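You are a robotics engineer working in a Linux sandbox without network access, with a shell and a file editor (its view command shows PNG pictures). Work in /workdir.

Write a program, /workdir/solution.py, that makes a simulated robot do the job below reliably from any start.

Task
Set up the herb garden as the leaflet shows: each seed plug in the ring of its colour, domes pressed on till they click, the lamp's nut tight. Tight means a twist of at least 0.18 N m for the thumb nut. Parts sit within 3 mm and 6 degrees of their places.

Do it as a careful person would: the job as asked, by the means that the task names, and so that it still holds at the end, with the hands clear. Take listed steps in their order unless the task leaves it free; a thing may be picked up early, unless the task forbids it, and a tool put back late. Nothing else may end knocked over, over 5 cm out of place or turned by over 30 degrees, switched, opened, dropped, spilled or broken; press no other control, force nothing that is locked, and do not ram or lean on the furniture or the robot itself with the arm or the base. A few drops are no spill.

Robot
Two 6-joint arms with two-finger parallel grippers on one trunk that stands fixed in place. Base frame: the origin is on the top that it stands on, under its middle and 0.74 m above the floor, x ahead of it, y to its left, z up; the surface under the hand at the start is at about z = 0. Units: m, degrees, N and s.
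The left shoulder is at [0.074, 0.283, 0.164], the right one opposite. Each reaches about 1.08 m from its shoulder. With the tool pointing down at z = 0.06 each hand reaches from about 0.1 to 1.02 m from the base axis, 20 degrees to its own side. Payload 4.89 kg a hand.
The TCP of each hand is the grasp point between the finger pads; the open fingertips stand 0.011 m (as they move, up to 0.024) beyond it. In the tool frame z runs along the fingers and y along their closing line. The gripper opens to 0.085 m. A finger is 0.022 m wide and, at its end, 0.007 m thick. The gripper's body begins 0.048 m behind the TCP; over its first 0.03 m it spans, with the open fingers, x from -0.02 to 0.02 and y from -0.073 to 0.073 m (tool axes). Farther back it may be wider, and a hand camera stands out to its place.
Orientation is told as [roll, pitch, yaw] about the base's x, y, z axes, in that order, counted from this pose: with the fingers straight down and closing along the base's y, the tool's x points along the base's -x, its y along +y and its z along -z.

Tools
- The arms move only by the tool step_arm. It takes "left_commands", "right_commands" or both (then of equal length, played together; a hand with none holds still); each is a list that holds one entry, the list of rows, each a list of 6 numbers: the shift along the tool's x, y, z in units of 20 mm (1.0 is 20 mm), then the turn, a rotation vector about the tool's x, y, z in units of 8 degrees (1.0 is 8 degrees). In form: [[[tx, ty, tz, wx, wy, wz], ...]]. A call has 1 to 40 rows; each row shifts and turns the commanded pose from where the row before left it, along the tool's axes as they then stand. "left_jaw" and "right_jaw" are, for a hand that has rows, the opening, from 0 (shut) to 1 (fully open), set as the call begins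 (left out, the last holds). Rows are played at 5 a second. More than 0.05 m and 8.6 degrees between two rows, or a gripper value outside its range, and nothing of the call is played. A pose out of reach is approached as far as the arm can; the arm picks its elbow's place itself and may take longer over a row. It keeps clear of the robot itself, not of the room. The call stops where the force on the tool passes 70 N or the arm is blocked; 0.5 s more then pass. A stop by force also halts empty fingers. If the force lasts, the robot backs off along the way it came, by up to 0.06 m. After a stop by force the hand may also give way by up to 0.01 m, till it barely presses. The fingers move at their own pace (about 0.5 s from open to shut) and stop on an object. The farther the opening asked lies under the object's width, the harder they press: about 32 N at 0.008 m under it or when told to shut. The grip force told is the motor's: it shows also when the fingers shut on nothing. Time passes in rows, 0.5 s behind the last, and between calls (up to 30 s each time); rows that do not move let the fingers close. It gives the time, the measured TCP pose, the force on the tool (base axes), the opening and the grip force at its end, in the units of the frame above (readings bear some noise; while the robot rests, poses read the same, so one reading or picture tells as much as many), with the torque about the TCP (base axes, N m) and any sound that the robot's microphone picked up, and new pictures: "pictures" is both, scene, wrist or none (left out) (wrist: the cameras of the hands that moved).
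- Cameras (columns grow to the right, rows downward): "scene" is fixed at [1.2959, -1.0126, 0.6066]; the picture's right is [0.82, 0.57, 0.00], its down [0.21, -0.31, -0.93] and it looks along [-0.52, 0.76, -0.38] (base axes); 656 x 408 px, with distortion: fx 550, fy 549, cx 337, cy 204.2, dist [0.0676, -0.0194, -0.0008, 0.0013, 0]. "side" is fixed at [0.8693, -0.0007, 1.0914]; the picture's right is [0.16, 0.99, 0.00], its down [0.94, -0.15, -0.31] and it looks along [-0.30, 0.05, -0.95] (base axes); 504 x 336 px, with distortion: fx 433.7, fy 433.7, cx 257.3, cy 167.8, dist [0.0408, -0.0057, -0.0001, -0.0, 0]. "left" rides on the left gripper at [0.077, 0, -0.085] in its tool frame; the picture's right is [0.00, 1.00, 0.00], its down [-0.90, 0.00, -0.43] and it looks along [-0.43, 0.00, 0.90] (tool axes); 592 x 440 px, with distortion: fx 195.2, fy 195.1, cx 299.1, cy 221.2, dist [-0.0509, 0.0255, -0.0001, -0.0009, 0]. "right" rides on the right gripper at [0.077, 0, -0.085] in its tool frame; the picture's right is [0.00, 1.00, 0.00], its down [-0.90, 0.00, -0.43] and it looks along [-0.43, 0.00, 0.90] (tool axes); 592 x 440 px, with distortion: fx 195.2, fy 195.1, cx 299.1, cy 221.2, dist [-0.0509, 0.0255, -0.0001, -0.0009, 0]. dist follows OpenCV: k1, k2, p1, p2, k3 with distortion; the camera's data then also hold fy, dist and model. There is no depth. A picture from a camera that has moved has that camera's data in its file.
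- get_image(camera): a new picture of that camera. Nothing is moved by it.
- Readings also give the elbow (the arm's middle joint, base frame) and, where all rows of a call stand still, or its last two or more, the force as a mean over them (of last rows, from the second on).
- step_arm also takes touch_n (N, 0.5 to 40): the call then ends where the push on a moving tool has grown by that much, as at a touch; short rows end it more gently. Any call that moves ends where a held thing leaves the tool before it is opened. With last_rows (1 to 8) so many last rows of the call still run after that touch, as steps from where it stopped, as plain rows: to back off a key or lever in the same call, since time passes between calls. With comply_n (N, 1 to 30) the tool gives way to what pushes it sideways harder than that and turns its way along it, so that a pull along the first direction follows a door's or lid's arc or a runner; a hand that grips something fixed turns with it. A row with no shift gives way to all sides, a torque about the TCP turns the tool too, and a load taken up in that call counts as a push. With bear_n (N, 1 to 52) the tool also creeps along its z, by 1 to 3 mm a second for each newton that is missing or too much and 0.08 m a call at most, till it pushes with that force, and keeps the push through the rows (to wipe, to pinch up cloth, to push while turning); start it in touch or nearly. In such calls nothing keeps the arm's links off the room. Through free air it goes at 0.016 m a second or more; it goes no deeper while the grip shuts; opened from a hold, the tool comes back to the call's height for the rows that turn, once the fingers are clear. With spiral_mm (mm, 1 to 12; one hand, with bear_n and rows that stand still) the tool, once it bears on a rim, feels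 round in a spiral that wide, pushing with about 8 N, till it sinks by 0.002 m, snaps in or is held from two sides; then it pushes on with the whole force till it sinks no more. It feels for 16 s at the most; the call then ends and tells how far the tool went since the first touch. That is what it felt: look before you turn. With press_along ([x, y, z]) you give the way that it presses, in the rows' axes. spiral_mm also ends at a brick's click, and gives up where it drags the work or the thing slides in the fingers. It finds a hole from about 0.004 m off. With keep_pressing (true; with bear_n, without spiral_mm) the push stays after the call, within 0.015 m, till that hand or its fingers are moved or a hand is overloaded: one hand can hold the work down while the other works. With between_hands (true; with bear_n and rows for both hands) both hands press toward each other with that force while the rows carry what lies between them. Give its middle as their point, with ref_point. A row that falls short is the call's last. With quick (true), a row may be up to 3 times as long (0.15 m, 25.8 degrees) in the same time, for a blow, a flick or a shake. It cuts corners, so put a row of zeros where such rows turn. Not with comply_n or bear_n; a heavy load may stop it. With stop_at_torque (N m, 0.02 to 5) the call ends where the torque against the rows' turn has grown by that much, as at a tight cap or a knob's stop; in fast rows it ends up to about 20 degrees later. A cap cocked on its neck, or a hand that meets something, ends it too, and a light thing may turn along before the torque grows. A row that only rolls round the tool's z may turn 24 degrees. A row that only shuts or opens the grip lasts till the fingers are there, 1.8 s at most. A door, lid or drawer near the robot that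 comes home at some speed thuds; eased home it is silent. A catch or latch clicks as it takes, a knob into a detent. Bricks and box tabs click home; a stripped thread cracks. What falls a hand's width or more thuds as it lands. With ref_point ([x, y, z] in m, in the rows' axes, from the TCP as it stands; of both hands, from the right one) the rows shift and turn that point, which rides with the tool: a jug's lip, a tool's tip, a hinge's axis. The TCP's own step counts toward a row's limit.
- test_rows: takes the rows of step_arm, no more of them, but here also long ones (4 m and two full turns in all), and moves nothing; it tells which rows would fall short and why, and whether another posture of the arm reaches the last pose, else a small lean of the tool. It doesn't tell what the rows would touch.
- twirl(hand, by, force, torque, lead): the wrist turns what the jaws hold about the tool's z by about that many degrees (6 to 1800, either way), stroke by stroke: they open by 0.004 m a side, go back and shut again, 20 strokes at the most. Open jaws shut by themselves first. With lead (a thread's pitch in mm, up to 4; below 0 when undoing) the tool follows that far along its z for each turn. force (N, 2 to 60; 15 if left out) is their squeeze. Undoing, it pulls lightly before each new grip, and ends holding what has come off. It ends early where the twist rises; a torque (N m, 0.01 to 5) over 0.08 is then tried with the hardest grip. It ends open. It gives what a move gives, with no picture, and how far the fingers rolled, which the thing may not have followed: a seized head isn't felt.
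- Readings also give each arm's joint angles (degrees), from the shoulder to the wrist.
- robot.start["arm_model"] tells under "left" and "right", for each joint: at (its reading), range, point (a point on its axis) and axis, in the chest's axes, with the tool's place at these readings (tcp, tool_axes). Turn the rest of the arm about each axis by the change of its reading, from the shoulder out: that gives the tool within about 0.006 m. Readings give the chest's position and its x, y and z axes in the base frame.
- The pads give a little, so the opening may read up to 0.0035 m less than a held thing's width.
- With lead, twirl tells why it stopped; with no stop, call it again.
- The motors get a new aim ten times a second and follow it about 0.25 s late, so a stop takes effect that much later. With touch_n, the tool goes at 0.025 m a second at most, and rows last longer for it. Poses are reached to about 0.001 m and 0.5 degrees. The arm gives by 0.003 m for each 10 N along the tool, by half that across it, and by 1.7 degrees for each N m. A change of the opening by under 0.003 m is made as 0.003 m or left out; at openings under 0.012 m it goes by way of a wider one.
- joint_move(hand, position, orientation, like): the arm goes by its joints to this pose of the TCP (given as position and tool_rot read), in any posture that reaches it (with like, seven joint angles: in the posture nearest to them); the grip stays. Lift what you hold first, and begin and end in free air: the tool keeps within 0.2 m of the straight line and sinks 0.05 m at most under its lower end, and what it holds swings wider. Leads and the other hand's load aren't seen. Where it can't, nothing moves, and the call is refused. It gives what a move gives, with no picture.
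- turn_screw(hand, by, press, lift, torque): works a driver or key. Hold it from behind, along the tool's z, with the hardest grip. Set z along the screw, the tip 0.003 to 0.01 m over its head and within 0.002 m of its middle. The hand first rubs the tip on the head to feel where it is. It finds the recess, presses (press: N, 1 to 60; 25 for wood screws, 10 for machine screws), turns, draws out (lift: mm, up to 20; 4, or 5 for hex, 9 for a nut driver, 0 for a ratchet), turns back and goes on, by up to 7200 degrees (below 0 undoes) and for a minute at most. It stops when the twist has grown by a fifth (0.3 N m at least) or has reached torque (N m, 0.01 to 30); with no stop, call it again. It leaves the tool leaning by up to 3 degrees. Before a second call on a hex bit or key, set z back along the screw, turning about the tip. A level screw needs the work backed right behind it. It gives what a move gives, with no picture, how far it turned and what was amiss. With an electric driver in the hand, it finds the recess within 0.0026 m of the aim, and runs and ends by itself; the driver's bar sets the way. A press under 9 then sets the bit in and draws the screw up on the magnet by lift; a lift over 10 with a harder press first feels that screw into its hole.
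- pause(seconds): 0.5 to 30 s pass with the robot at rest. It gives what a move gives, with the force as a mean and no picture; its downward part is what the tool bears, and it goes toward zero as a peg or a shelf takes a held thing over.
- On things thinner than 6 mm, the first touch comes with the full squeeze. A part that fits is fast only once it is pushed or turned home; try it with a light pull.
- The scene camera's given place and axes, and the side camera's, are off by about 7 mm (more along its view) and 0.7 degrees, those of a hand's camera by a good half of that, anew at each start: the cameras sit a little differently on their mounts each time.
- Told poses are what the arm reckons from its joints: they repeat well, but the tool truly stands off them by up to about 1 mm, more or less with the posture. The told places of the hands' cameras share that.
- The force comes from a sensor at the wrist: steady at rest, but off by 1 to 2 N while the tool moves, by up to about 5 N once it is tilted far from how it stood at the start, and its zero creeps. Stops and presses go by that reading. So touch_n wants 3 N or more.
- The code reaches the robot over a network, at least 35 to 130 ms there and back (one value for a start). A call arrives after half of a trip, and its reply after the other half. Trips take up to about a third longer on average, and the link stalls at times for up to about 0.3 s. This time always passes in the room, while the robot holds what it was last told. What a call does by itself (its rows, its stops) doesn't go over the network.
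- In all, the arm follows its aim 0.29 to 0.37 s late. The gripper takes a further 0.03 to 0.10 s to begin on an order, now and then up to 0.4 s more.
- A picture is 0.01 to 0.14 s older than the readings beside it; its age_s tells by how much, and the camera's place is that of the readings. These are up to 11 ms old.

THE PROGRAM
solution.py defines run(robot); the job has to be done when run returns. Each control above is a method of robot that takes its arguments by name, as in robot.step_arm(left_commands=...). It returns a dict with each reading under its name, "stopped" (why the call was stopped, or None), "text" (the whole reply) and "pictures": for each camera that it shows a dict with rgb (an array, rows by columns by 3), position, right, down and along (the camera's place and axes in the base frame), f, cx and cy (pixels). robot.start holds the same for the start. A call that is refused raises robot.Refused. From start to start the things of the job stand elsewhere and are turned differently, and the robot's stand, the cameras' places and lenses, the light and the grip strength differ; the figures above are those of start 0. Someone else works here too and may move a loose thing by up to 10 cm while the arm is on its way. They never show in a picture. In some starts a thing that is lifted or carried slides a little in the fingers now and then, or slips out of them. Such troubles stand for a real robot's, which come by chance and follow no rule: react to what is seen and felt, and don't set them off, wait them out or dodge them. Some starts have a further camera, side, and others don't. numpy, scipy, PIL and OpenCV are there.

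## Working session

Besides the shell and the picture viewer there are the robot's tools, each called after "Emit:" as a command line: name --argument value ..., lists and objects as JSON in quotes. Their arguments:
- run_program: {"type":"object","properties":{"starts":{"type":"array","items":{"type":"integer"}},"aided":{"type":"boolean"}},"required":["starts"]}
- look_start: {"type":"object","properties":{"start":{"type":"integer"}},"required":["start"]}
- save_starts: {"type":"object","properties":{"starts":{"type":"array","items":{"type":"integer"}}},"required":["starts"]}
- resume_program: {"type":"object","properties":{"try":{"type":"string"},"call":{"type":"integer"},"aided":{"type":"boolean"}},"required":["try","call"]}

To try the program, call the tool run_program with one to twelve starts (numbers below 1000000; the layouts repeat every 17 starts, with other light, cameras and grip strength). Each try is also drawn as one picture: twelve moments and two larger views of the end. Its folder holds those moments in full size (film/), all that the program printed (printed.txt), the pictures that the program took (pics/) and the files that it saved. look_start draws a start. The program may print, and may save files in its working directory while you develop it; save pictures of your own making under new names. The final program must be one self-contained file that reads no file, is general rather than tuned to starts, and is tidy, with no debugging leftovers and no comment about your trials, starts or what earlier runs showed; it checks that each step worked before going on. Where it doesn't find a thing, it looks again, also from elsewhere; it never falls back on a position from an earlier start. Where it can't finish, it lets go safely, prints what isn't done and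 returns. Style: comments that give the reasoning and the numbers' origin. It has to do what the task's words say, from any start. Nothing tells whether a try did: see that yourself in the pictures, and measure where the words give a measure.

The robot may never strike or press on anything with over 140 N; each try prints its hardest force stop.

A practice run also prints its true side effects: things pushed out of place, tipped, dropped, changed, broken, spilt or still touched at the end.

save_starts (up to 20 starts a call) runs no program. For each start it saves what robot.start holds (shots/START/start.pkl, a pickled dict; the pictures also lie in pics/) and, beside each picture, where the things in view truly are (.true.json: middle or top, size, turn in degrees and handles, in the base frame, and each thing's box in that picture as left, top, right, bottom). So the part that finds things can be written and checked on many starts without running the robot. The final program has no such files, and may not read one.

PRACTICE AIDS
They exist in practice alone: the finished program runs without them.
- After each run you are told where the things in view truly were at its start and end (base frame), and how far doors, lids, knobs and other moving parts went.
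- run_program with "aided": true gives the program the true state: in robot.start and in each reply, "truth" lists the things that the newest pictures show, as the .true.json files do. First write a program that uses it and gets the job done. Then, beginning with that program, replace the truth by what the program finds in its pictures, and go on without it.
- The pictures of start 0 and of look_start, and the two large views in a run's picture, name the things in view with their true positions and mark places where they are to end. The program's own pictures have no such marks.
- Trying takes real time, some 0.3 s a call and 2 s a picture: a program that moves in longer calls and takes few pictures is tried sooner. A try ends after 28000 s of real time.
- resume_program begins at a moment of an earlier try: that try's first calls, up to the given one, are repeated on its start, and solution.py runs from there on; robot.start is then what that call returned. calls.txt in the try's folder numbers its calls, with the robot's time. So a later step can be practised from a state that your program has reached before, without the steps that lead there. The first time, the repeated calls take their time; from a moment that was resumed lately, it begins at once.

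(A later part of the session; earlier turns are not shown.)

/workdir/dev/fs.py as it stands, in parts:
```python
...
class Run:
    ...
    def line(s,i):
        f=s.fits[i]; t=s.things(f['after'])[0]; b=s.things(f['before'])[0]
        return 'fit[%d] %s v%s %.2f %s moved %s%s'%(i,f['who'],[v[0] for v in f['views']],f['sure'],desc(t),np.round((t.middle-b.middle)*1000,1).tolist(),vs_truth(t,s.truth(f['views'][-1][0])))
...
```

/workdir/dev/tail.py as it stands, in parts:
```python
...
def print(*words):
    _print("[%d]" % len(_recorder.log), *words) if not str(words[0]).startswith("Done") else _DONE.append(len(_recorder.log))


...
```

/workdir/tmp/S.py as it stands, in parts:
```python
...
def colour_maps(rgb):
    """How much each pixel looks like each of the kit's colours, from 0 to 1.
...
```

View /workdir/tmp/a.png

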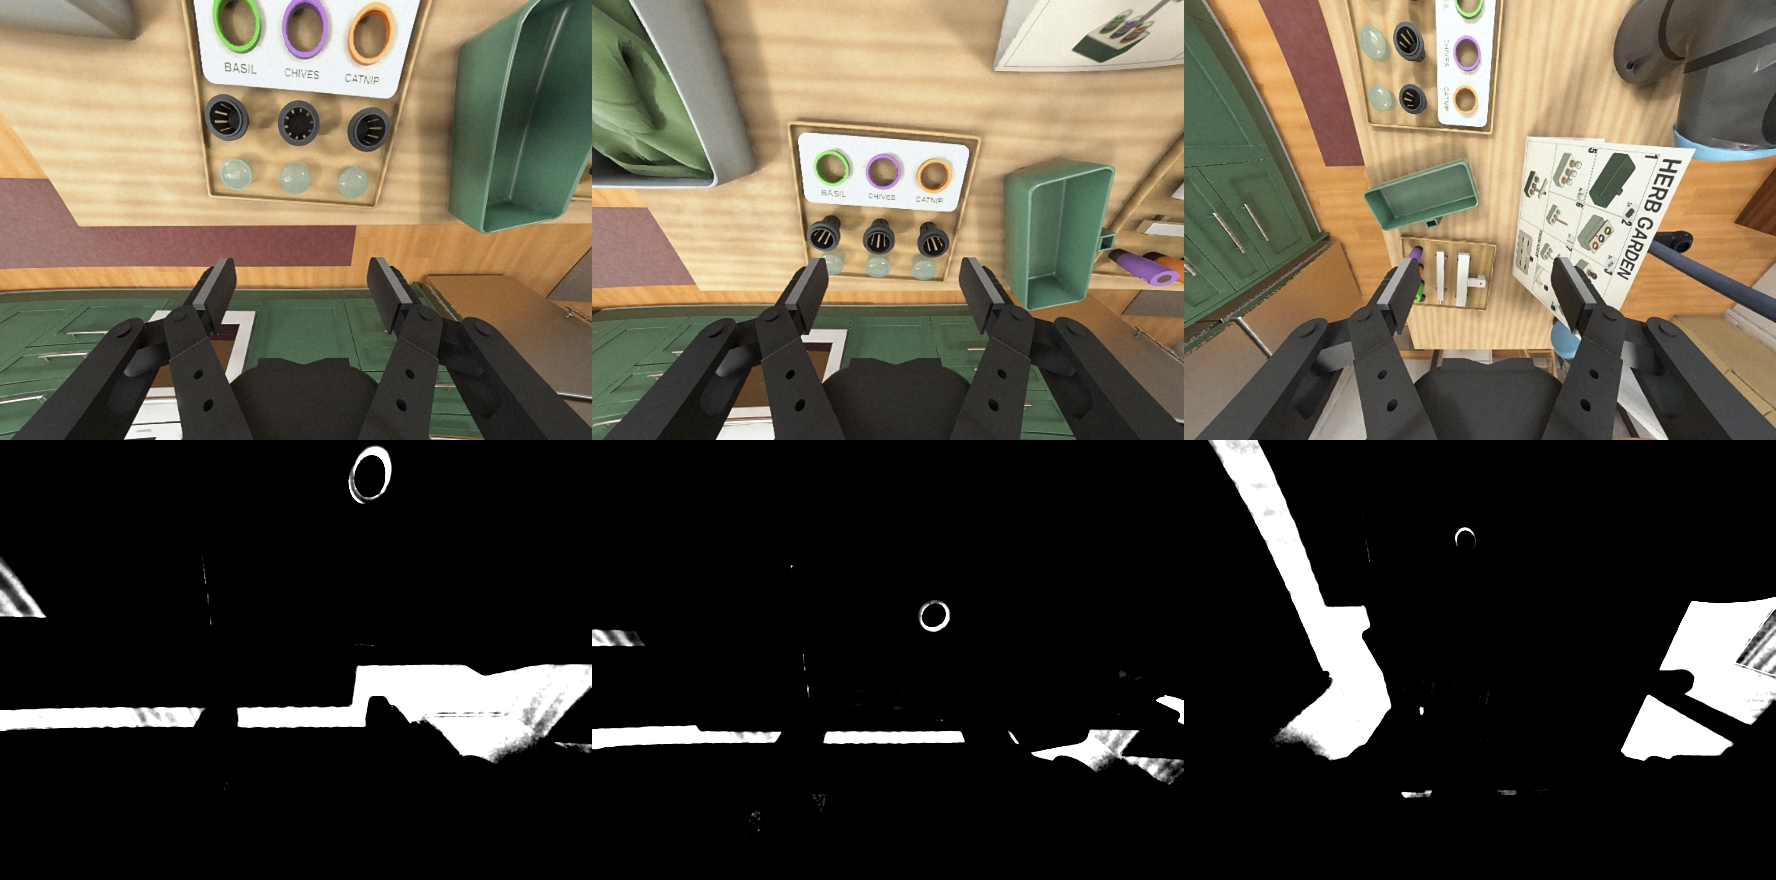

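```bash
cd /workdir/dev; python3 - <<'E'
from fs import *
r=Run('015_start24')
ims=[]
for n in (32,34,38):
    im=cv2.imread(r.R.files[n]); m=colour_maps(im[:,:,::-1])['orange']
    ims.append(np.vstack([im,cv2.cvtColor((m*255).astype(np.uint8),cv2.COLOR_GRAY2BGR)]))
cv2.imwrite('../tmp/a.png',np.hstack(ims))
for i,f in enumerate(r.fits):
    if f['after'][0][0]=='orange plug' : print(r.line(i))
E
```

```text
fit[236] sits v[197] 0.15 orange plug (627.5 -80.6 47.9) yaw 15.7 tilt 0.0 moved [0.0, 0.0, 0.0] err [16.5, -224.6, 42.9] true yaw 84 tilt 0
fit[237] sits v[199] 0.16 orange plug (627.5 -80.6 47.9) yaw 15.7 tilt 0.0 moved [0.0, 0.0, 0.0] err [16.5, -224.6, 42.9] true yaw 84 tilt 0
fit[238] sits v[201] 0.15 orange plug (627.5 -80.6 47.9) yaw 15.7 tilt 0.0 moved [0.0, 0.0, 0.0] err [16.5, -224.6, 42.9] true yaw 84 tilt 0
fit[246] take_stock v[204, 207] 0.53 orange plug (611.6 144.0 4.7) yaw -1.9 tilt 0.4 moved [-0.7, -0.5, 0.7] err [0.8, -0.1, -0.3] true yaw 84 tilt 0
fit[247] take_stock v[204, 207] 0.40 orange plug (615.5 148.6 81.0) yaw -1.2 tilt 179.9 moved [-5.5, -4.9, 6.5] err [4.5, 4.5, 6.0] true yaw 84 tilt 0
fit[253] take_stock v[207, 210, 213] 0.45 orange plug (611.3 144.2 5.4) yaw 2.3 tilt 0.6 moved [0.0, -1.5, 2.0] err [0.6, 0.0, 0.4] true yaw 84 tilt 0
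fit[254] take_stock v[207, 210, 213] 0.23 orange plug (611.9 149.4 84.4) yaw -1.5 tilt 179.6 moved [1.2, -5.1, 9.5] err [0.9, 5.7, 9.4] true yaw 84 tilt 0
fit[267] take_stock v[216, 222, 225] 0.54 orange plug (611.2 142.2 5.9) yaw -0.2 tilt 0.4 moved [-1.2, -2.0, 1.8] err [0.4, -2.0, 0.9] true yaw 84 tilt 0
fit[268] take_stock v[216, 222, 225] 0.46 orange plug (611.2 142.2 5.8) yaw -3.6 tilt 0.5 moved [-1.1, -1.8, 1.6] err [0.5, -1.9, 0.8] true yaw 84 tilt 0
fit[269] take_stock v[216, 222, 225] 0.11 orange plug (622.2 162.9 74.8) yaw 0.8 tilt 179.8 moved [0.8, 0.4, 0.3] err [11.2, 19.0, -0.2] true yaw 84 tilt 0
fit[275] take_stock v[225, 228, 231] 0.40 orange plug (611.8 144.4 4.5) yaw 0.5 tilt 0.4 moved [-0.0, -0.7, 0.2] err [1.1, 0.3, -0.5] true yaw 84 tilt 0
fit[276] take_stock v[225, 228, 231] 0.40 orange plug (611.8 144.4 4.4) yaw 0.5 tilt 0.4 moved [-0.0, -0.7, 0.3] err [1.1, 0.4, -0.6] true yaw 84 tilt 0
fit[277] take_stock v[225, 228, 231] 0.24 orange plug (612.1 129.1 20.3) yaw -179.2 tilt 83.2 moved [-0.1, -3.1, 2.8] err [0.6, 19.9, -15.5] true yaw 84 tilt 0
fit[278] take_stock v[225, 228, 231] 0.20 orange plug (612.4 164.4 75.4) yaw -0.2 tilt 179.8 moved [0.8, 0.1, -0.1] err [1.3, 20.5, 0.4] true yaw 84 tilt 0
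fit[279] take_stock v[225, 228, 231] 0.19 orange plug (612.5 164.5 75.7) yaw 0.2 tilt 179.7 moved [0.6, 0.3, 0.3] err [1.3, 20.6, 0.7] true yaw 84 tilt 0
fit[288] take_stock v[228, 231, 240] 0.27 orange plug (617.3 129.3 70.5) yaw 0.7 tilt 179.7 moved [-2.8, 4.3, -4.3] err [6.2, -14.8, -4.5] true yaw 84 tilt 0
fit[292] take_stock v[231, 240, 243] 0.14 orange plug (608.4 127.6 21.0) yaw 162.2 tilt 82.9 moved [-0.3, -0.9, 2.8] err [8.0, 16.7, -14.7] true yaw 84 tilt 0
fit[293] take_stock v[231, 240, 243] 0.14 orange plug (608.7 128.6 19.9) yaw 162.1 tilt 83.0 moved [-0.7, -2.2, 3.0] err [8.4, 17.6, -15.8] true yaw 84 tilt 0
fit[294] take_stock v[231, 240, 243] 0.52 orange plug (612.2 141.6 7.1) yaw -0.2 tilt 0.1 moved [-1.1, -2.0, 2.0] err [1.2, -2.3, 2.1] true yaw 84 tilt 0
fit[295] take_stock v[231, 240, 243] 0.51 orange plug (612.2 141.8 6.9) yaw -0.4 tilt 0.1 moved [-0.7, -0.6, 1.4] err [1.2, -2.2, 1.9] true yaw 84 tilt 0
fit[296] take_stock v[234, 240, 243] 0.31 orange plug (645.6 214.3 17.0) yaw -26.2 tilt 83.1 moved [0.7, 1.9, 0.5] err [19.2, 39.1, -18.8] true yaw 84 tilt 0
fit[297] take_stock v[225, 231, 243] 0.03 orange plug (708.7 -241.4 18.0) yaw 177.5 tilt 82.9 moved [-1.2, -0.1, 1.1] err [99.2, -350.7, -17.7] true yaw 84 tilt 0
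fit[300] take_stock v[231, 240, 246] 0.21 orange plug (611.2 123.2 72.7) yaw 0.9 tilt 179.7 moved [1.8, -1.0, -2.2] err [0.0, -20.9, -2.3] true yaw 84 tilt 0
fit[301] take_stock v[231, 240, 246] 0.20 orange plug (611.6 124.4 73.4) yaw 0.9 tilt 179.8 moved [2.2, -0.1, -1.8] err [0.4, -19.6, -1.6] true yaw 84 tilt 0
fit[302] take_stock v[231, 240, 246] 0.18 orange plug (611.0 166.2 26.1) yaw -0.5 tilt 83.1 moved [0.8, 2.8, 8.7] err [-0.3, -12.6, -9.7] true yaw 84 tilt 0
fit[303] take_stock v[237, 240, 246] 0.26 orange plug (554.9 124.9 27.3) yaw 106.8 tilt 83.2 moved [1.2, 8.9, 9.4] err [-22.8, -9.0, -8.6] true yaw 84 tilt 0
fit[312] take_stock v[240, 246, 255] 0.27 orange plug (633.6 169.1 73.9) yaw 0.1 tilt 179.7 moved [2.0, 0.3, -1.2] err [22.5, 25.3, -1.1] true yaw 84 tilt 0
fit[313] take_stock v[246, 252, 255] 0.13 orange plug (605.3 130.2 17.5) yaw 146.0 tilt 82.9 moved [-0.2, -0.8, 0.7] err [13.8, 15.0, -18.2] true yaw 84 tilt 0
fit[314] take_stock v[240, 246, 255] 0.55 orange plug (611.5 140.7 5.1) yaw -2.0 tilt 0.2 moved [-1.6, -1.3, 0.7] err [0.5, -3.4, 0.1] true yaw 84 tilt 0
fit[318] take_stock v[240, 246, 258] 0.28 orange plug (620.6 122.4 73.8) yaw -0.4 tilt 179.7 moved [1.0, -1.0, -1.4] err [9.5, -21.7, -1.2] true yaw 84 tilt 0
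fit[319] take_stock v[240, 246, 258] 0.31 orange plug (602.2 170.4 15.2) yaw 19.4 tilt 82.8 moved [0.8, -0.7, -1.1] err [2.7, -6.3, -20.4] true yaw 84 tilt 0
fit[325] take_stock v[246, 258, 264] 0.59 orange plug (609.9 143.8 6.4) yaw 0.5 tilt 0.2 moved [0.3, 1.8, 1.3] err [-1.1, -0.3, 1.4] true yaw 84 tilt 0
fit[326] take_stock v[246, 258, 264] 0.59 orange plug (609.9 143.9 6.5) yaw 0.5 tilt 0.2 moved [0.2, 1.7, 1.3] err [-1.2, -0.2, 1.5] true yaw 84 tilt 0
fit[327] take_stock v[246, 258, 264] 0.32 orange plug (610.6 160.9 20.5) yaw -0.8 tilt 83.0 moved [0.3, -1.9, 3.0] err [-0.9, -17.9, -15.3] true yaw 84 tilt 0
fit[328] take_stock v[246, 258, 264] 0.25 orange plug (610.5 157.4 17.3) yaw -0.9 tilt 83.0 moved [0.1, 0.1, 0.4] err [-1.1, -21.4, -18.4] true yaw 84 tilt 0
fit[341] take_stock v[261, 267, 275] 0.00 orange plug (756.0 -663.2 19.8) yaw 1.4 tilt 82.9 moved [-2.5, -0.6, 2.5] err [145.9, -841.9, -15.9] true yaw 84 tilt 0
fit[346] sits v[281] 0.17 orange plug (627.5 -80.6 47.9) yaw 15.7 tilt 0.0 moved [0.0, 0.0, 0.0] err [16.5, -224.6, 42.9] true yaw 84 tilt 0
fit[347] sits v[283] 0.16 orange plug (627.5 -80.6 47.9) yaw 15.7 tilt 0.0 moved [0.0, 0.0, 0.0] err [16.5, -224.6, 42.9] true yaw 84 tilt 0
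fit[348] sits v[285] 0.12 orange plug (627.5 -80.6 47.9) yaw 15.7 tilt 0.0 moved [0.0, 0.0, 0.0] err [16.5, -224.6, 42.9] true yaw 84 tilt 0
fit[356] take_stock v[288, 291] 0.52 orange plug (611.1 144.0 4.3) yaw 0.4 tilt 0.5 moved [-0.4, -0.2, 0.2] err [0.4, -0.1, -0.7] true yaw 84 tilt 0
fit[357] take_stock v[288, 291] 0.42 orange plug (615.4 148.6 81.1) yaw -1.1 tilt 179.8 moved [-5.3, -4.7, 6.2] err [4.4, 4.5, 6.1] true yaw 84 tilt 0
fit[358] take_stock v[288, 291] 0.19 orange plug (596.1 125.9 17.6) yaw 138.6 tilt 83.0 moved [-1.4, -1.3, 0.9] err [8.1, 7.9, -18.2] true yaw 84 tilt 0
fit[364] take_stock v[291, 294, 297] 0.49 orange plug (611.2 144.6 4.9) yaw 0.4 tilt 0.5 moved [0.0, -1.1, 1.2] err [0.4, 0.4, -0.1] true yaw 84 tilt 0
fit[365] take_stock v[291, 294, 297] 0.24 orange plug (611.5 149.5 84.4) yaw -1.0 tilt 179.7 moved [1.0, -5.1, 9.3] err [0.5, 5.7, 9.4] true yaw 84 tilt 0
fit[369] take_stock v[294, 297, 300] 0.14 orange plug (629.5 90.2 18.5) yaw -170.1 tilt 83.3 moved [-0.7, -0.3, 0.7] err [12.5, -19.6, -17.4] true yaw 84 tilt 0
fit[370] take_stock v[294, 297, 300] 0.26 orange plug (615.6 144.7 77.4) yaw -1.0 tilt 179.8 moved [-2.2, 0.5, 2.6] err [4.6, 0.9, 2.4] true yaw 84 tilt 0
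fit[371] take_stock v[294, 297, 300] 0.08 orange plug (713.9 325.5 14.6) yaw 6.0 tilt 83.0 moved [9.3, 4.6, -2.5] err [106.5, 147.0, -21.1] true yaw 84 tilt 0
fit[377] take_stock v[300, 303, 306] 0.48 orange plug (614.1 140.1 78.7) yaw -0.6 tilt 179.8 moved [-5.5, 7.8, 3.2] err [3.3, -3.8, 3.7] true yaw 84 tilt 0
fit[382] take_stock v[300, 306, 309] 0.54 orange plug (611.3 142.8 5.7) yaw -0.2 tilt 0.4 moved [-1.2, -1.8, 1.6] err [0.5, -1.3, 0.7] true yaw 84 tilt 0
fit[383] take_stock v[300, 306, 309] 0.53 orange plug (611.3 142.8 5.7) yaw -0.3 tilt 0.5 moved [-1.0, -1.7, 1.5] err [0.5, -1.3, 0.7] true yaw 84 tilt 0
fit[384] take_stock v[300, 306, 309] 0.04 orange plug (621.2 163.9 74.2) yaw -3.1 tilt 179.8 moved [0.3, 0.8, -0.5] err [10.3, 19.8, -0.8] true yaw 84 tilt 0
fit[390] take_stock v[309, 312, 315] 0.38 orange plug (611.9 145.2 4.0) yaw 0.2 tilt 0.6 moved [-0.2, -0.0, -0.3] err [1.2, 1.2, -1.0] true yaw 84 tilt 0
fit[391] take_stock v[309, 312, 315] 0.38 orange plug (611.9 145.2 4.0) yaw 0.2 tilt 0.6 moved [-0.2, -0.1, -0.2] err [1.2, 1.2, -1.0] true yaw 84 tilt 0
fit[392] take_stock v[309, 312, 315] 0.28 orange plug (612.6 164.3 76.0) yaw -0.3 tilt 179.9 moved [1.0, -0.6, 0.5] err [1.6, 20.2, 1.0] true yaw 84 tilt 0
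fit[393] take_stock v[309, 312, 315] 0.28 orange plug (612.5 164.2 76.0) yaw -0.3 tilt 179.8 moved [0.9, -0.5, 0.4] err [1.6, 20.2, 1.0] true yaw 84 tilt 0
fit[394] take_stock v[309, 312, 315] 0.25 orange plug (612.4 128.6 20.9) yaw -179.6 tilt 83.2 moved [0.3, -3.8, 3.4] err [1.2, 19.3, -15.0] true yaw 84 tilt 0
fit[403] take_stock v[312, 315, 324] 0.23 orange plug (617.2 128.2 73.6) yaw 0.4 tilt 179.9 moved [-3.0, 4.1, -1.7] err [6.2, -15.8, -1.4] true yaw 84 tilt 0
fit[404] take_stock v[312, 315, 324] 0.47 orange plug (611.4 143.1 6.2) yaw -0.3 tilt 0.5 moved [0.6, 1.8, 1.0] err [0.7, -0.9, 1.2] true yaw 84 tilt 0
fit[405] take_stock v[312, 315, 324] 0.47 orange plug (611.4 143.1 6.3) yaw -0.3 tilt 0.5 moved [0.5, 1.9, 1.1] err [0.7, -0.9, 1.3] true yaw 84 tilt 0
fit[409] take_stock v[315, 324, 327] 0.13 orange plug (608.5 129.9 18.1) yaw 162.1 tilt 83.0 moved [0.3, 1.9, -0.3] err [8.1, 19.0, -17.6] true yaw 84 tilt 0
fit[410] take_stock v[315, 324, 327] 0.15 orange plug (608.0 127.6 21.1) yaw 161.8 tilt 82.9 moved [-0.9, -3.0, 4.2] err [7.8, 16.6, -14.6] true yaw 84 tilt 0
fit[411] take_stock v[315, 324, 327] 0.58 orange plug (612.3 142.1 6.9) yaw -0.1 tilt 0.2 moved [-0.1, -0.0, 1.3] err [1.4, -1.8, 1.9] true yaw 84 tilt 0
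fit[412] take_stock v[315, 324, 327] 0.57 orange plug (612.3 142.1 6.9) yaw -0.0 tilt 0.2 moved [-0.0, 0.2, 1.2] err [1.4, -1.8, 1.9] true yaw 84 tilt 0
fit[413] take_stock v[318, 324, 327] 0.30 orange plug (643.6 214.1 18.2) yaw -24.9 tilt 83.0 moved [-0.5, -1.1, 1.3] err [18.0, 38.6, -17.5] true yaw 84 tilt 0
fit[416] take_stock v[315, 324, 330] 0.28 orange plug (614.3 124.1 69.1) yaw -1.3 tilt 179.9 moved [5.3, 0.5, -5.9] err [3.3, -19.9, -5.9] true yaw 84 tilt 0
fit[417] take_stock v[315, 324, 330] 0.26 orange plug (612.3 121.9 71.1) yaw -0.7 tilt 179.7 moved [2.7, -2.3, -4.0] err [1.2, -22.2, -3.9] true yaw 84 tilt 0
fit[426] take_stock v[324, 330, 339] 0.24 orange plug (633.8 171.2 73.1) yaw 0.5 tilt 179.8 moved [2.9, 2.1, -1.7] err [22.8, 27.3, -1.9] true yaw 84 tilt 0
fit[427] take_stock v[324, 330, 339] 0.56 orange plug (611.4 140.6 5.8) yaw 1.4 tilt 0.2 moved [-1.9, -2.1, 1.3] err [0.5, -3.5, 0.8] true yaw 84 tilt 0
fit[428] take_stock v[324, 330, 339] 0.12 orange plug (610.0 139.7 16.7) yaw 145.1 tilt 82.9 moved [-3.1, -5.1, -1.3] err [18.9, 24.2, -19.0] true yaw 84 tilt 0
fit[432] take_stock v[324, 330, 342] 0.44 orange plug (606.6 151.3 12.8) yaw 26.2 tilt 83.1 moved [1.8, -3.7, -4.1] err [10.9, -23.8, -22.9] true yaw 84 tilt 0
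fit[433] take_stock v[324, 330, 342] 0.42 orange plug (606.2 152.4 13.5) yaw 26.4 tilt 83.1 moved [1.8, -3.9, -4.2] err [10.6, -22.7, -22.3] true yaw 84 tilt 0
fit[434] take_stock v[324, 330, 342] 0.34 orange plug (643.2 77.1 17.5) yaw -153.7 tilt 83.0 moved [-0.2, 0.2, 0.5] err [16.8, -35.8, -18.2] true yaw 84 tilt 0
fit[440] take_stock v[330, 342, 348] 0.23 orange plug (610.7 158.1 18.4) yaw -1.0 tilt 83.0 moved [0.3, -2.9, 0.8] err [-0.9, -20.7, -17.3] true yaw 84 tilt 0
fit[441] take_stock v[330, 342, 348] 0.23 orange plug (610.6 156.0 16.6) yaw -1.0 tilt 82.9 moved [0.4, -0.4, -0.5] err [-0.9, -22.7, -19.1] true yaw 84 tilt 0
fit[442] take_stock v[330, 342, 348] 0.61 orange plug (610.3 143.4 7.3) yaw 0.7 tilt 0.2 moved [0.3, 1.5, 2.1] err [-0.8, -0.7, 2.3] true yaw 84 tilt 0
fit[444] forget_moved v[350] 0.12 orange plug (613.8 142.4 7.5) yaw 0.7 tilt 0.3 moved [3.6, -1.1, 0.2] err [2.8, -1.8, 2.5] true yaw 84 tilt 0
fit[458] take_stock v[354, 356, 360] 0.05 orange plug (679.2 473.8 15.7) yaw 118.4 tilt 82.9 moved [-1.9, 1.0, -0.7] err [98.7, 346.3, -20.0] true yaw 84 tilt 0
fit[461] sits v[365] 0.19 orange plug (627.5 -80.6 47.9) yaw 15.7 tilt 0.0 moved [0.0, 0.0, 0.0] err [16.5, -224.6, 42.9] true yaw 84 tilt 0
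fit[462] sits v[367] 0.15 orange plug (627.5 -80.6 47.9) yaw 15.7 tilt 0.0 moved [0.0, 0.0, 0.0] err [16.5, -224.6, 42.9] true yaw 84 tilt 0
fit[463] sits v[369] 0.13 orange plug (627.5 -80.6 47.9) yaw 15.7 tilt 0.0 moved [0.0, 0.0, 0.0] err [16.5, -224.6, 42.9] true yaw 84 tilt 0
fit[473] take_stock v[372, 374, 377] 0.46 orange plug (611.3 144.1 4.5) yaw -0.6 tilt 0.4 moved [-0.7, -0.5, 0.6] err [0.5, -0.0, -0.5] true yaw 84 tilt 0
fit[474] take_stock v[372, 374, 377] 0.17 orange plug (597.2 127.3 16.1) yaw 138.8 tilt 83.1 moved [-0.8, -0.2, -0.5] err [9.1, 9.4, -19.6] true yaw 84 tilt 0
fit[475] take_stock v[372, 374, 377] 0.25 orange plug (614.7 147.8 80.8) yaw -1.4 tilt 179.6 moved [-5.8, -6.0, 6.1] err [3.8, 3.6, 5.8] true yaw 84 tilt 0
fit[479] take_stock v[374, 377, 380] 0.19 orange plug (617.7 135.1 78.1) yaw 0.6 tilt 179.7 moved [-2.0, 2.1, 3.0] err [6.8, -9.0, 3.1] true yaw 84 tilt 0
fit[483] take_stock v[377, 380, 383] 0.64 orange plug (610.7 143.9 5.9) yaw 0.7 tilt 0.6 moved [-0.2, -1.9, 2.2] err [0.1, -0.2, 0.9] true yaw 84 tilt 0
fit[484] take_stock v[377, 380, 383] 0.44 orange plug (610.9 148.9 85.7) yaw -2.1 tilt 179.7 moved [0.8, -6.1, 10.8] err [0.1, 5.0, 10.7] true yaw 84 tilt 0
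fit[486] forget_moved v[386] 0.10 orange plug (613.8 143.0 6.0) yaw 0.7 tilt 0.8 moved [3.2, -0.9, 0.2] err [3.3, -1.1, 1.0] true yaw 84 tilt 0
fit[500] take_stock v[390, 392, 396] 0.06 orange plug (679.1 475.0 15.8) yaw 116.2 tilt 82.9 moved [-2.0, 0.8, -1.0] err [99.2, 346.4, -19.9] true yaw 84 tilt 0
fit[503] sits v[401] 0.17 orange plug (627.5 -80.6 47.9) yaw 15.7 tilt 0.0 moved [0.0, 0.0, 0.0] err [16.5, -224.6, 42.9] true yaw 84 tilt 0
fit[504] sits v[403] 0.15 orange plug (627.5 -80.6 47.9) yaw 15.7 tilt 0.0 moved [0.0, 0.0, 0.0] err [16.5, -224.6, 42.9] true yaw 84 tilt 0
fit[505] sits v[405] 0.13 orange plug (627.5 -80.6 47.9) yaw 15.7 tilt 0.0 moved [0.0, 0.0, 0.0] err [16.5, -224.6, 42.9] true yaw 84 tilt 0
fit[515] take_stock v[408, 410, 413] 0.49 orange plug (610.9 143.8 4.7) yaw 1.4 tilt 0.4 moved [-0.9, -0.6, 0.9] err [0.1, -0.3, -0.3] true yaw 84 tilt 0
fit[516] take_stock v[408, 410, 413] 0.23 orange plug (614.2 148.2 83.1) yaw -1.8 tilt 179.6 moved [-6.0, -5.2, 8.3] err [3.4, 4.2, 8.1] true yaw 84 tilt 0
fit[517] take_stock v[408, 410, 413] 0.16 orange plug (597.4 126.3 16.2) yaw 140.0 tilt 83.1 moved [-0.4, 0.3, -0.5] err [8.7, 8.9, -19.5] true yaw 84 tilt 0
fit[521] take_stock v[410, 413, 416] 0.29 orange plug (618.6 134.0 77.4) yaw 1.2 tilt 179.8 moved [-1.4, 1.8, 1.9] err [7.8, -10.1, 2.4] true yaw 84 tilt 0
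fit[525] take_stock v[413, 416, 419] 0.64 orange plug (610.5 143.8 6.1) yaw 0.6 tilt 0.6 moved [-0.2, -2.3, 2.6] err [-0.1, -0.2, 1.1] true yaw 84 tilt 0
fit[526] take_stock v[413, 416, 419] 0.43 orange plug (610.8 148.7 85.7) yaw -1.9 tilt 179.8 moved [0.8, -6.6, 10.8] err [-0.1, 4.8, 10.7] true yaw 84 tilt 0
fit[528] forget_moved v[422] 0.11 orange plug (613.4 142.5 6.3) yaw 0.6 tilt 0.8 moved [3.0, -1.3, 0.2] err [2.9, -1.6, 1.3] true yaw 84 tilt 0
fit[542] take_stock v[426, 428, 432] 0.05 orange plug (680.2 475.4 16.1) yaw 119.0 tilt 83.0 moved [-1.3, 1.3, -0.6] err [99.6, 348.3, -19.6] true yaw 84 tilt 0
```

View /workdir/tmp/a.png

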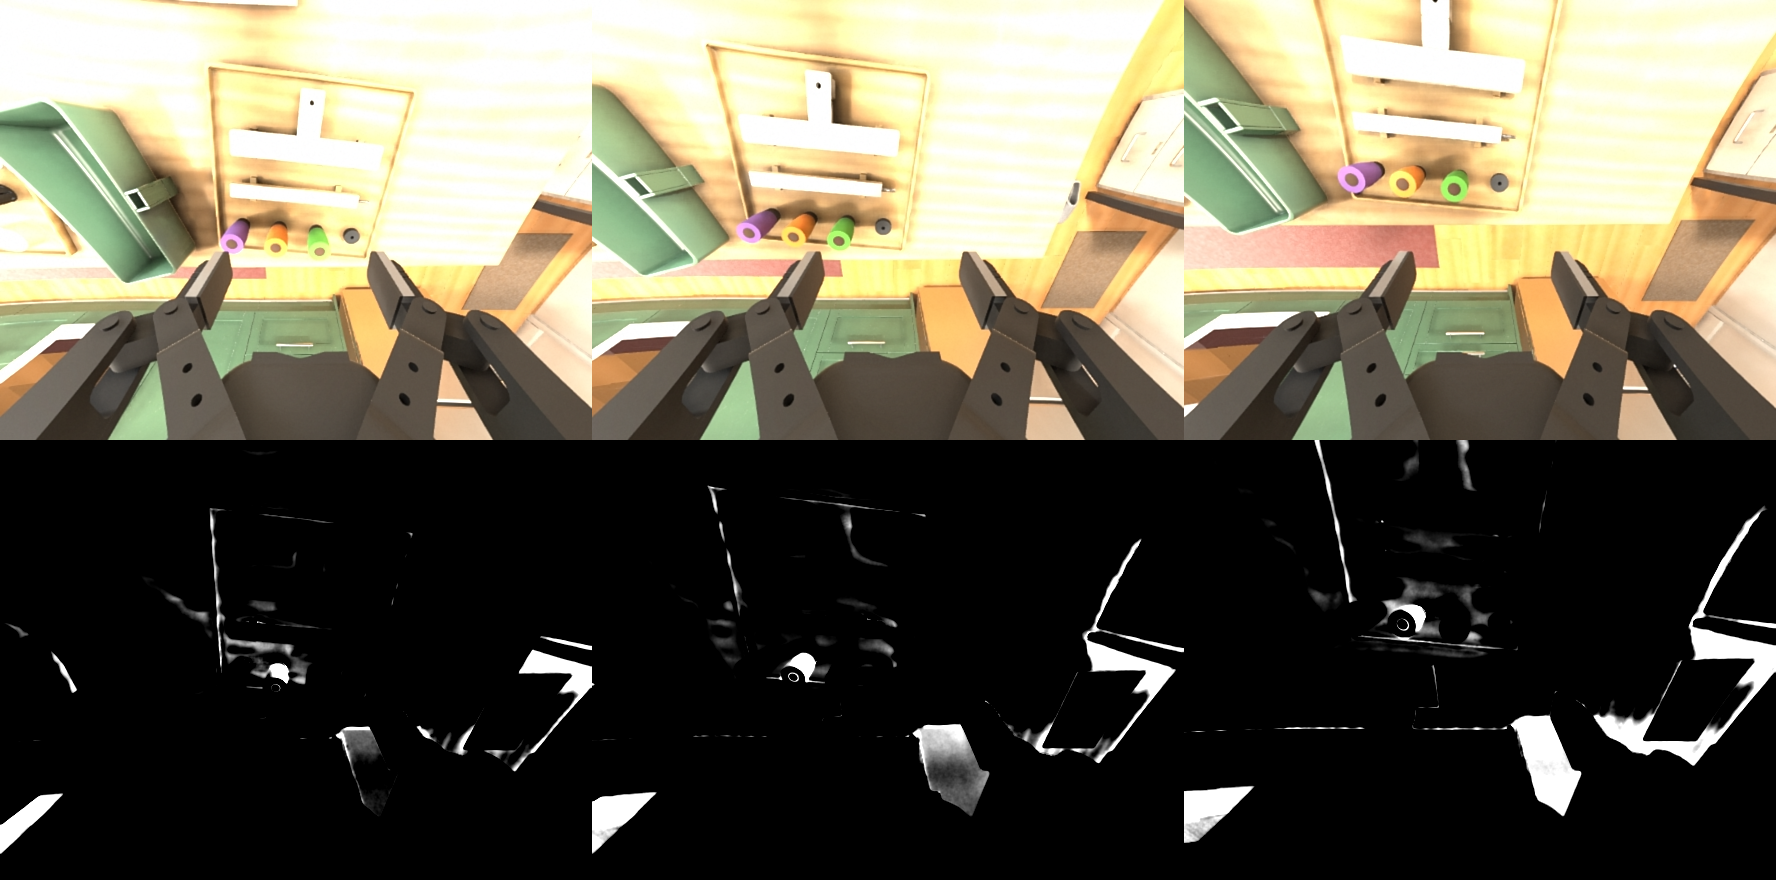

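```bash
cd /workdir/dev; cat t0.py | head -60; ls ../shots; python3 - <<'E'
from fs import *
r=Run('015_start24')
im=cv2.imread(r.R.files[38])[:,:,::-1]
print(im[184,208:238:2].tolist())
print(im[170,215:245:3].tolist())
print(im[100,380:420:8].tolist(), im[150,300:330:8].tolist())
E
```

```text
import sys, json, time, pickle, numpy as np, cv2, glob, types
src=''.join(open(f).read() for f in sorted(glob.glob('/workdir/src/[0-9]_*.py')))
S=types.ModuleType('S'); sys.modules['S']=S; open('/workdir/tmp/S.py','w').write(src); exec(compile(src,'/workdir/tmp/S.py','exec'),S.__dict__)
from S import *
from meas import sheet
def loadpic(path):
    j=json.load(open(path+'.json')); j['rgb']=cv2.imread(path+'.png')[:,:,::-1].copy()
    for k in('position','right','down','along'): j[k]=np.array(j[k])
    return j
_st=pickle.load(open('/workdir/shots/0/start.pkl','rb'))
def _told(p): return frame(p['position'],Rotation.from_matrix(np.c_[p['right'],p['down'],p['along']]).as_matrix())
_M={h:relative(frame(_st[h+'_position'],np.diag([-1.,1,-1])),_told(_st['pictures'][h])) for h in('left','right')}
_a=np.radians(25.5)
NOM=frame((.077,0,-.085),np.c_[(0,1,0),(-np.cos(_a),0,-np.sin(_a)),(-np.sin(_a),0,np.cos(_a))])
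def cam(m=(0,)*6):
    c=Camera.__new__(Camera); c.told=NOM; c.mount=NOM@twist(np.r_[np.array(m[:3])*1e-3,np.radians(m[3:])],np.zeros(3)); return c
CAM0={'left':cam([4.4,2.1,-3.5,.05,0,-.24]),'right':cam([3.3,2.1,-7.7,-.09,-.6,-.24])}
def view0(path,w=0.085,camera=None):
    p=loadpic('/workdir/runs/'+path); h='left' if 'left' in path else 'right'
    v=View(p,camera or CAM0[h],_told(p)@np.linalg.inv(_M[h]),w); v.name=path; return v
def overlay(v,things,others=(),scale=2,crop=True,hand=False,text=''):
    P,pull,off,found=observe(things,v,others,2); col=found==1; u=v.project(P) if len(P) else np.empty((0,2)); H,W=v.lab.shape[:2]
    x0,y0,x1,y1=0,0,W,H
    if crop and len(u): x0,y0=np.maximum(u.min(0)-14,0).astype(int); x1,y1=np.minimum(u.max(0)+14,[W,H]).astype(int)
    im=cv2.resize(v.picture['rgb'][y0:y1,x0:x1],None,fx=scale,fy=scale,interpolation=cv2.INTER_CUBIC)
    if hand:
        gx,gy=np.meshgrid(np.arange(x0,x1,4.),np.arange(y0,y1,4.)); pj=v.picture
        K=np.array([[pj['f'],0,pj['cx']],[0,pj['fy'],pj['cy']],[0,0,1]]); x=cv2.undistortPoints(np.c_[gx.ravel(),gy.ravel()].reshape(-1,1,2),K,np.array(pj['dist'],float)).reshape(-1,2)
        d,_=v.first_hit(carry(v.pose,np.c_[x,np.ones(len(x))]),v.hand.solids(),1.5e-3)
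        for a,b in zip(gx.ravel()[np.isfinite(d)],gy.ravel()[np.isfinite(d)]): im[int((b-y0)*scale),int((a-x0)*scale)]=(0,255,255)
    for a,o,f,c in zip(u,off,found,col):
        k=((0,0,255) if c else (0,200,255)) if f and abs(o)<1 else (255,0,0)
        cv2.circle(im,(int(round((a[0]-x0+.5)*scale-.5)),int(round((a[1]-y0+.5)*scale-.5))),1,k,-1)
    if text: cv2.putText(im,text,(2,11),0,.4,(255,255,0))
    return im
def desc(t): return '%s (%.1f %.1f %.1f) yaw %.1f tilt %.1f'%(t.kind.name,*(t.pose[:3,3]*1000),heading(t.pose),t.tilt)
def mdesc(c): m=relative(NOM,c.mount); return np.round(np.r_[m[:3,3]*1000,turn_of(m)],2)
np.set_printoptions(suppress=True,linewidth=200)
0
1
10
11
12
13
14
15
16
2
3
4
5
6
7
8
9
[[255, 255, 130], [255, 254, 134], [206, 164, 93], [182, 134, 100], [178, 133, 102], [172, 129, 99], [166, 123, 95], [160, 117, 87], [179, 129, 66], [255, 232, 115], [255, 239, 111], [255, 236, 114], [236, 152, 60], [208, 111, 41], [188, 109, 45]]
[[250, 212, 112], [246, 200, 93], [247, 176, 75], [251, 159, 65], [255, 152, 62], [252, 141, 59], [226, 123, 52], [191, 109, 51], [81, 44, 15], [112, 86, 57]]
[[254, 254, 222], [254, 253, 227], [255, 255, 231], [255, 255, 235], [255, 255, 237]] [[255, 234, 155], [255, 250, 166], [255, 255, 189], [253, 253, 202]]
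```

Emit:
save_starts --starts '[1000,1001,1002,1003,1004,1005,1006,1007,1008,1009,1010,1011,1012,1013,1014,1015,1016,1017,1018,1019]'

```text
shots/1000: start.pkl, pics/000_scene.true.json, pics/000_right.true.json, pics/000_left.true.json, pics/000_side.true.json
shots/1001: start.pkl, pics/000_scene.true.json, pics/000_right.true.json, pics/000_left.true.json, pics/000_side.true.json
shots/1002: start.pkl, pics/000_scene.true.json, pics/000_right.true.json, pics/000_left.true.json, pics/000_side.true.json
shots/1003: start.pkl, pics/000_scene.true.json, pics/000_right.true.json, pics/000_left.true.json, pics/000_side.true.json
shots/1004: start.pkl, pics/000_scene.true.json, pics/000_right.true.json, pics/000_left.true.json, pics/000_side.true.json
shots/1005: start.pkl, pics/000_scene.true.json, pics/000_right.true.json, pics/000_left.true.json, pics/000_side.true.json
shots/1006: start.pkl, pics/000_scene.true.json, pics/000_right.true.json, pics/000_left.true.json, pics/000_side.true.json
shots/1007: start.pkl, pics/000_scene.true.json, pics/000_right.true.json, pics/000_left.true.json, pics/000_side.true.json
shots/1008: start.pkl, pics/000_scene.true.json, pics/000_right.true.json, pics/000_left.true.json, pics/000_side.true.json
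shots/1009: start.pkl, pics/000_scene.true.json, pics/000_right.true.json, pics/000_left.true.json, pics/000_side.true.json
shots/1010: start.pkl, pics/000_scene.true.json, pics/000_right.true.json, pics/000_left.true.json, pics/000_side.true.json
shots/1011: start.pkl, pics/000_scene.true.json, pics/000_right.true.json, pics/000_left.true.json, pics/000_side.true.json
shots/1012: start.pkl, pics/000_scene.true.json, pics/000_right.true.json, pics/000_left.true.json, pics/000_side.true.json
shots/1013: start.pkl, pics/000_scene.true.json, pics/000_right.true.json, pics/000_left.true.json, pics/000_side.true.json
shots/1014: start.pkl, pics/000_scene.true.json, pics/000_right.true.json, pics/000_left.true.json, pics/000_side.true.json
shots/1015: start.pkl, pics/000_scene.true.json, pics/000_right.true.json, pics/000_left.true.json, pics/000_side.true.json
shots/1016: start.pkl, pics/000_scene.true.json, pics/000_right.true.json, pics/000_left.true.json, pics/000_side.true.json
shots/1017: start.pkl, pics/000_scene.true.json, pics/000_right.true.json, pics/000_left.true.json, pics/000_side.true.json
shots/1018: start.pkl, pics/000_scene.true.json, pics/000_right.true.json, pics/000_left.true.json, pics/000_side.true.json
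shots/1019: start.pkl, pics/000_scene.true.json, pics/000_right.true.json, pics/000_left.true.json, pics/000_side.true.json
```

Emit:
save_starts --starts '[1020,1021,1022,1023,1024,1025,1026,1027,1028,1029,1030,1031,1032,1033,1034,1035,1036,1037,1038,1039]'

```text
shots/1020: start.pkl, pics/000_scene.true.json, pics/000_right.true.json, pics/000_left.true.json, pics/000_side.true.json
shots/1021: start.pkl, pics/000_scene.true.json, pics/000_right.true.json, pics/000_left.true.json, pics/000_side.true.json
shots/1022: start.pkl, pics/000_scene.true.json, pics/000_right.true.json, pics/000_left.true.json, pics/000_side.true.json
shots/1023: start.pkl, pics/000_scene.true.json, pics/000_right.true.json, pics/000_left.true.json, pics/000_side.true.json
shots/1024: start.pkl, pics/000_scene.true.json, pics/000_right.true.json, pics/000_left.true.json, pics/000_side.true.json
shots/1025: start.pkl, pics/000_scene.true.json, pics/000_right.true.json, pics/000_left.true.json, pics/000_side.true.json
shots/1026: start.pkl, pics/000_scene.true.json, pics/000_right.true.json, pics/000_left.true.json, pics/000_side.true.json
shots/1027: start.pkl, pics/000_scene.true.json, pics/000_right.true.json, pics/000_left.true.json, pics/000_side.true.json
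shots/1028: start.pkl, pics/000_scene.true.json, pics/000_right.true.json, pics/000_left.true.json, pics/000_side.true.json
shots/1029: start.pkl, pics/000_scene.true.json, pics/000_right.true.json, pics/000_left.true.json, pics/000_side.true.json
shots/1030: start.pkl, pics/000_scene.true.json, pics/000_right.true.json, pics/000_left.true.json, pics/000_side.true.json
shots/1031: start.pkl, pics/000_scene.true.json, pics/000_right.true.json, pics/000_left.true.json, pics/000_side.true.json
shots/1032: start.pkl, pics/000_scene.true.json, pics/000_right.true.json, pics/000_left.true.json, pics/000_side.true.json
shots/1033: start.pkl, pics/000_scene.true.json, pics/000_right.true.json, pics/000_left.true.json, pics/000_side.true.json
shots/1034: start.pkl, pics/000_scene.true.json, pics/000_right.true.json, pics/000_left.true.json, pics/000_side.true.json
shots/1035: start.pkl, pics/000_scene.true.json, pics/000_right.true.json, pics/000_left.true.json, pics/000_side.true.json
shots/1036: start.pkl, pics/000_scene.true.json, pics/000_right.true.json, pics/000_left.true.json, pics/000_side.true.json
shots/1037: start.pkl, pics/000_scene.true.json, pics/000_right.true.json, pics/000_left.true.json, pics/000_side.true.json
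shots/1038: start.pkl, pics/000_scene.true.json, pics/000_right.true.json, pics/000_left.true.json, pics/000_side.true.json
shots/1039: start.pkl, pics/000_scene.true.json, pics/000_right.true.json, pics/000_left.true.json, pics/000_side.true.json
```

Emit:
save_starts --starts '[1040,1041,1042,1043,1044,1045,1046,1047,1048,1049,1050,1051,1052,1053,1054,1055,1056,1057,1058,1059]'

```text
shots/1040: start.pkl, pics/000_scene.true.json, pics/000_right.true.json, pics/000_left.true.json, pics/000_side.true.json
shots/1041: start.pkl, pics/000_scene.true.json, pics/000_right.true.json, pics/000_left.true.json, pics/000_side.true.json
shots/1042: start.pkl, pics/000_scene.true.json, pics/000_right.true.json, pics/000_left.true.json, pics/000_side.true.json
shots/1043: start.pkl, pics/000_scene.true.json, pics/000_right.true.json, pics/000_left.true.json, pics/000_side.true.json
shots/1044: start.pkl, pics/000_scene.true.json, pics/000_right.true.json, pics/000_left.true.json, pics/000_side.true.json
shots/1045: start.pkl, pics/000_scene.true.json, pics/000_right.true.json, pics/000_left.true.json, pics/000_side.true.json
shots/1046: start.pkl, pics/000_scene.true.json, pics/000_right.true.json, pics/000_left.true.json, pics/000_side.true.json
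shots/1047: start.pkl, pics/000_scene.true.json, pics/000_right.true.json, pics/000_left.true.json, pics/000_side.true.json
shots/1048: start.pkl, pics/000_scene.true.json, pics/000_right.true.json, pics/000_left.true.json, pics/000_side.true.json
shots/1049: start.pkl, pics/000_scene.true.json, pics/000_right.true.json, pics/000_left.true.json, pics/000_side.true.json
shots/1050: start.pkl, pics/000_scene.true.json, pics/000_right.true.json, pics/000_left.true.json, pics/000_side.true.json
shots/1051: start.pkl, pics/000_scene.true.json, pics/000_right.true.json, pics/000_left.true.json, pics/000_side.true.json
shots/1052: start.pkl, pics/000_scene.true.json, pics/000_right.true.json, pics/000_left.true.json, pics/000_side.true.json
shots/1053: start.pkl, pics/000_scene.true.json, pics/000_right.true.json, pics/000_left.true.json, pics/000_side.true.json
shots/1054: start.pkl, pics/000_scene.true.json, pics/000_right.true.json, pics/000_left.true.json, pics/000_side.true.json
shots/1055: start.pkl, pics/000_scene.true.json, pics/000_right.true.json, pics/000_left.true.json, pics/000_side.true.json
shots/1056: start.pkl, pics/000_scene.true.json, pics/000_right.true.json, pics/000_left.true.json, pics/000_side.true.json
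shots/1057: start.pkl, pics/000_scene.true.json, pics/000_right.true.json, pics/000_left.true.json, pics/000_side.true.json
shots/1058: start.pkl, pics/000_scene.true.json, pics/000_right.true.json, pics/000_left.true.json, pics/000_side.true.json
shots/1059: start.pkl, pics/000_scene.true.json, pics/000_right.true.json, pics/000_left.true.json, pics/000_side.true.json
```

Emit:
save_starts --starts '[1060,1061,1062,1063,1064,1065,1066,1067,1068,1069,1070,1071,1072,1073,1074,1075,1076,1077,1078,1079]'

```text
shots/1060: start.pkl, pics/000_scene.true.json, pics/000_right.true.json, pics/000_left.true.json, pics/000_side.true.json
shots/1061: start.pkl, pics/000_scene.true.json, pics/000_right.true.json, pics/000_left.true.json, pics/000_side.true.json
shots/1062: start.pkl, pics/000_scene.true.json, pics/000_right.true.json, pics/000_left.true.json, pics/000_side.true.json
shots/1063: start.pkl, pics/000_scene.true.json, pics/000_right.true.json, pics/000_left.true.json, pics/000_side.true.json
shots/1064: start.pkl, pics/000_scene.true.json, pics/000_right.true.json, pics/000_left.true.json, pics/000_side.true.json
shots/1065: start.pkl, pics/000_scene.true.json, pics/000_right.true.json, pics/000_left.true.json, pics/000_side.true.json
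shots/1066: start.pkl, pics/000_scene.true.json, pics/000_right.true.json, pics/000_left.true.json, pics/000_side.true.json
shots/1067: start.pkl, pics/000_scene.true.json, pics/000_right.true.json, pics/000_left.true.json, pics/000_side.true.json
shots/1068: start.pkl, pics/000_scene.true.json, pics/000_right.true.json, pics/000_left.true.json, pics/000_side.true.json
shots/1069: start.pkl, pics/000_scene.true.json, pics/000_right.true.json, pics/000_left.true.json, pics/000_side.true.json
shots/1070: start.pkl, pics/000_scene.true.json, pics/000_right.true.json, pics/000_left.true.json, pics/000_side.true.json
shots/1071: start.pkl, pics/000_scene.true.json, pics/000_right.true.json, pics/000_left.true.json, pics/000_side.true.json
shots/1072: start.pkl, pics/000_scene.true.json, pics/000_right.true.json, pics/000_left.true.json, pics/000_side.true.json
shots/1073: start.pkl, pics/000_scene.true.json, pics/000_right.true.json, pics/000_left.true.json, pics/000_side.true.json
shots/1074: start.pkl, pics/000_scene.true.json, pics/000_right.true.json, pics/000_left.true.json, pics/000_side.true.json
shots/1075: start.pkl, pics/000_scene.true.json, pics/000_right.true.json, pics/000_left.true.json, pics/000_side.true.json
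shots/1076: start.pkl, pics/000_scene.true.json, pics/000_right.true.json, pics/000_left.true.json, pics/000_side.true.json
shots/1077: start.pkl, pics/000_scene.true.json, pics/000_right.true.json, pics/000_left.true.json, pics/000_side.true.json
shots/1078: start.pkl, pics/000_scene.true.json, pics/000_right.true.json, pics/000_left.true.json, pics/000_side.true.json
shots/1079: start.pkl, pics/000_scene.true.json, pics/000_right.true.json, pics/000_left.true.json, pics/000_side.true.json
```

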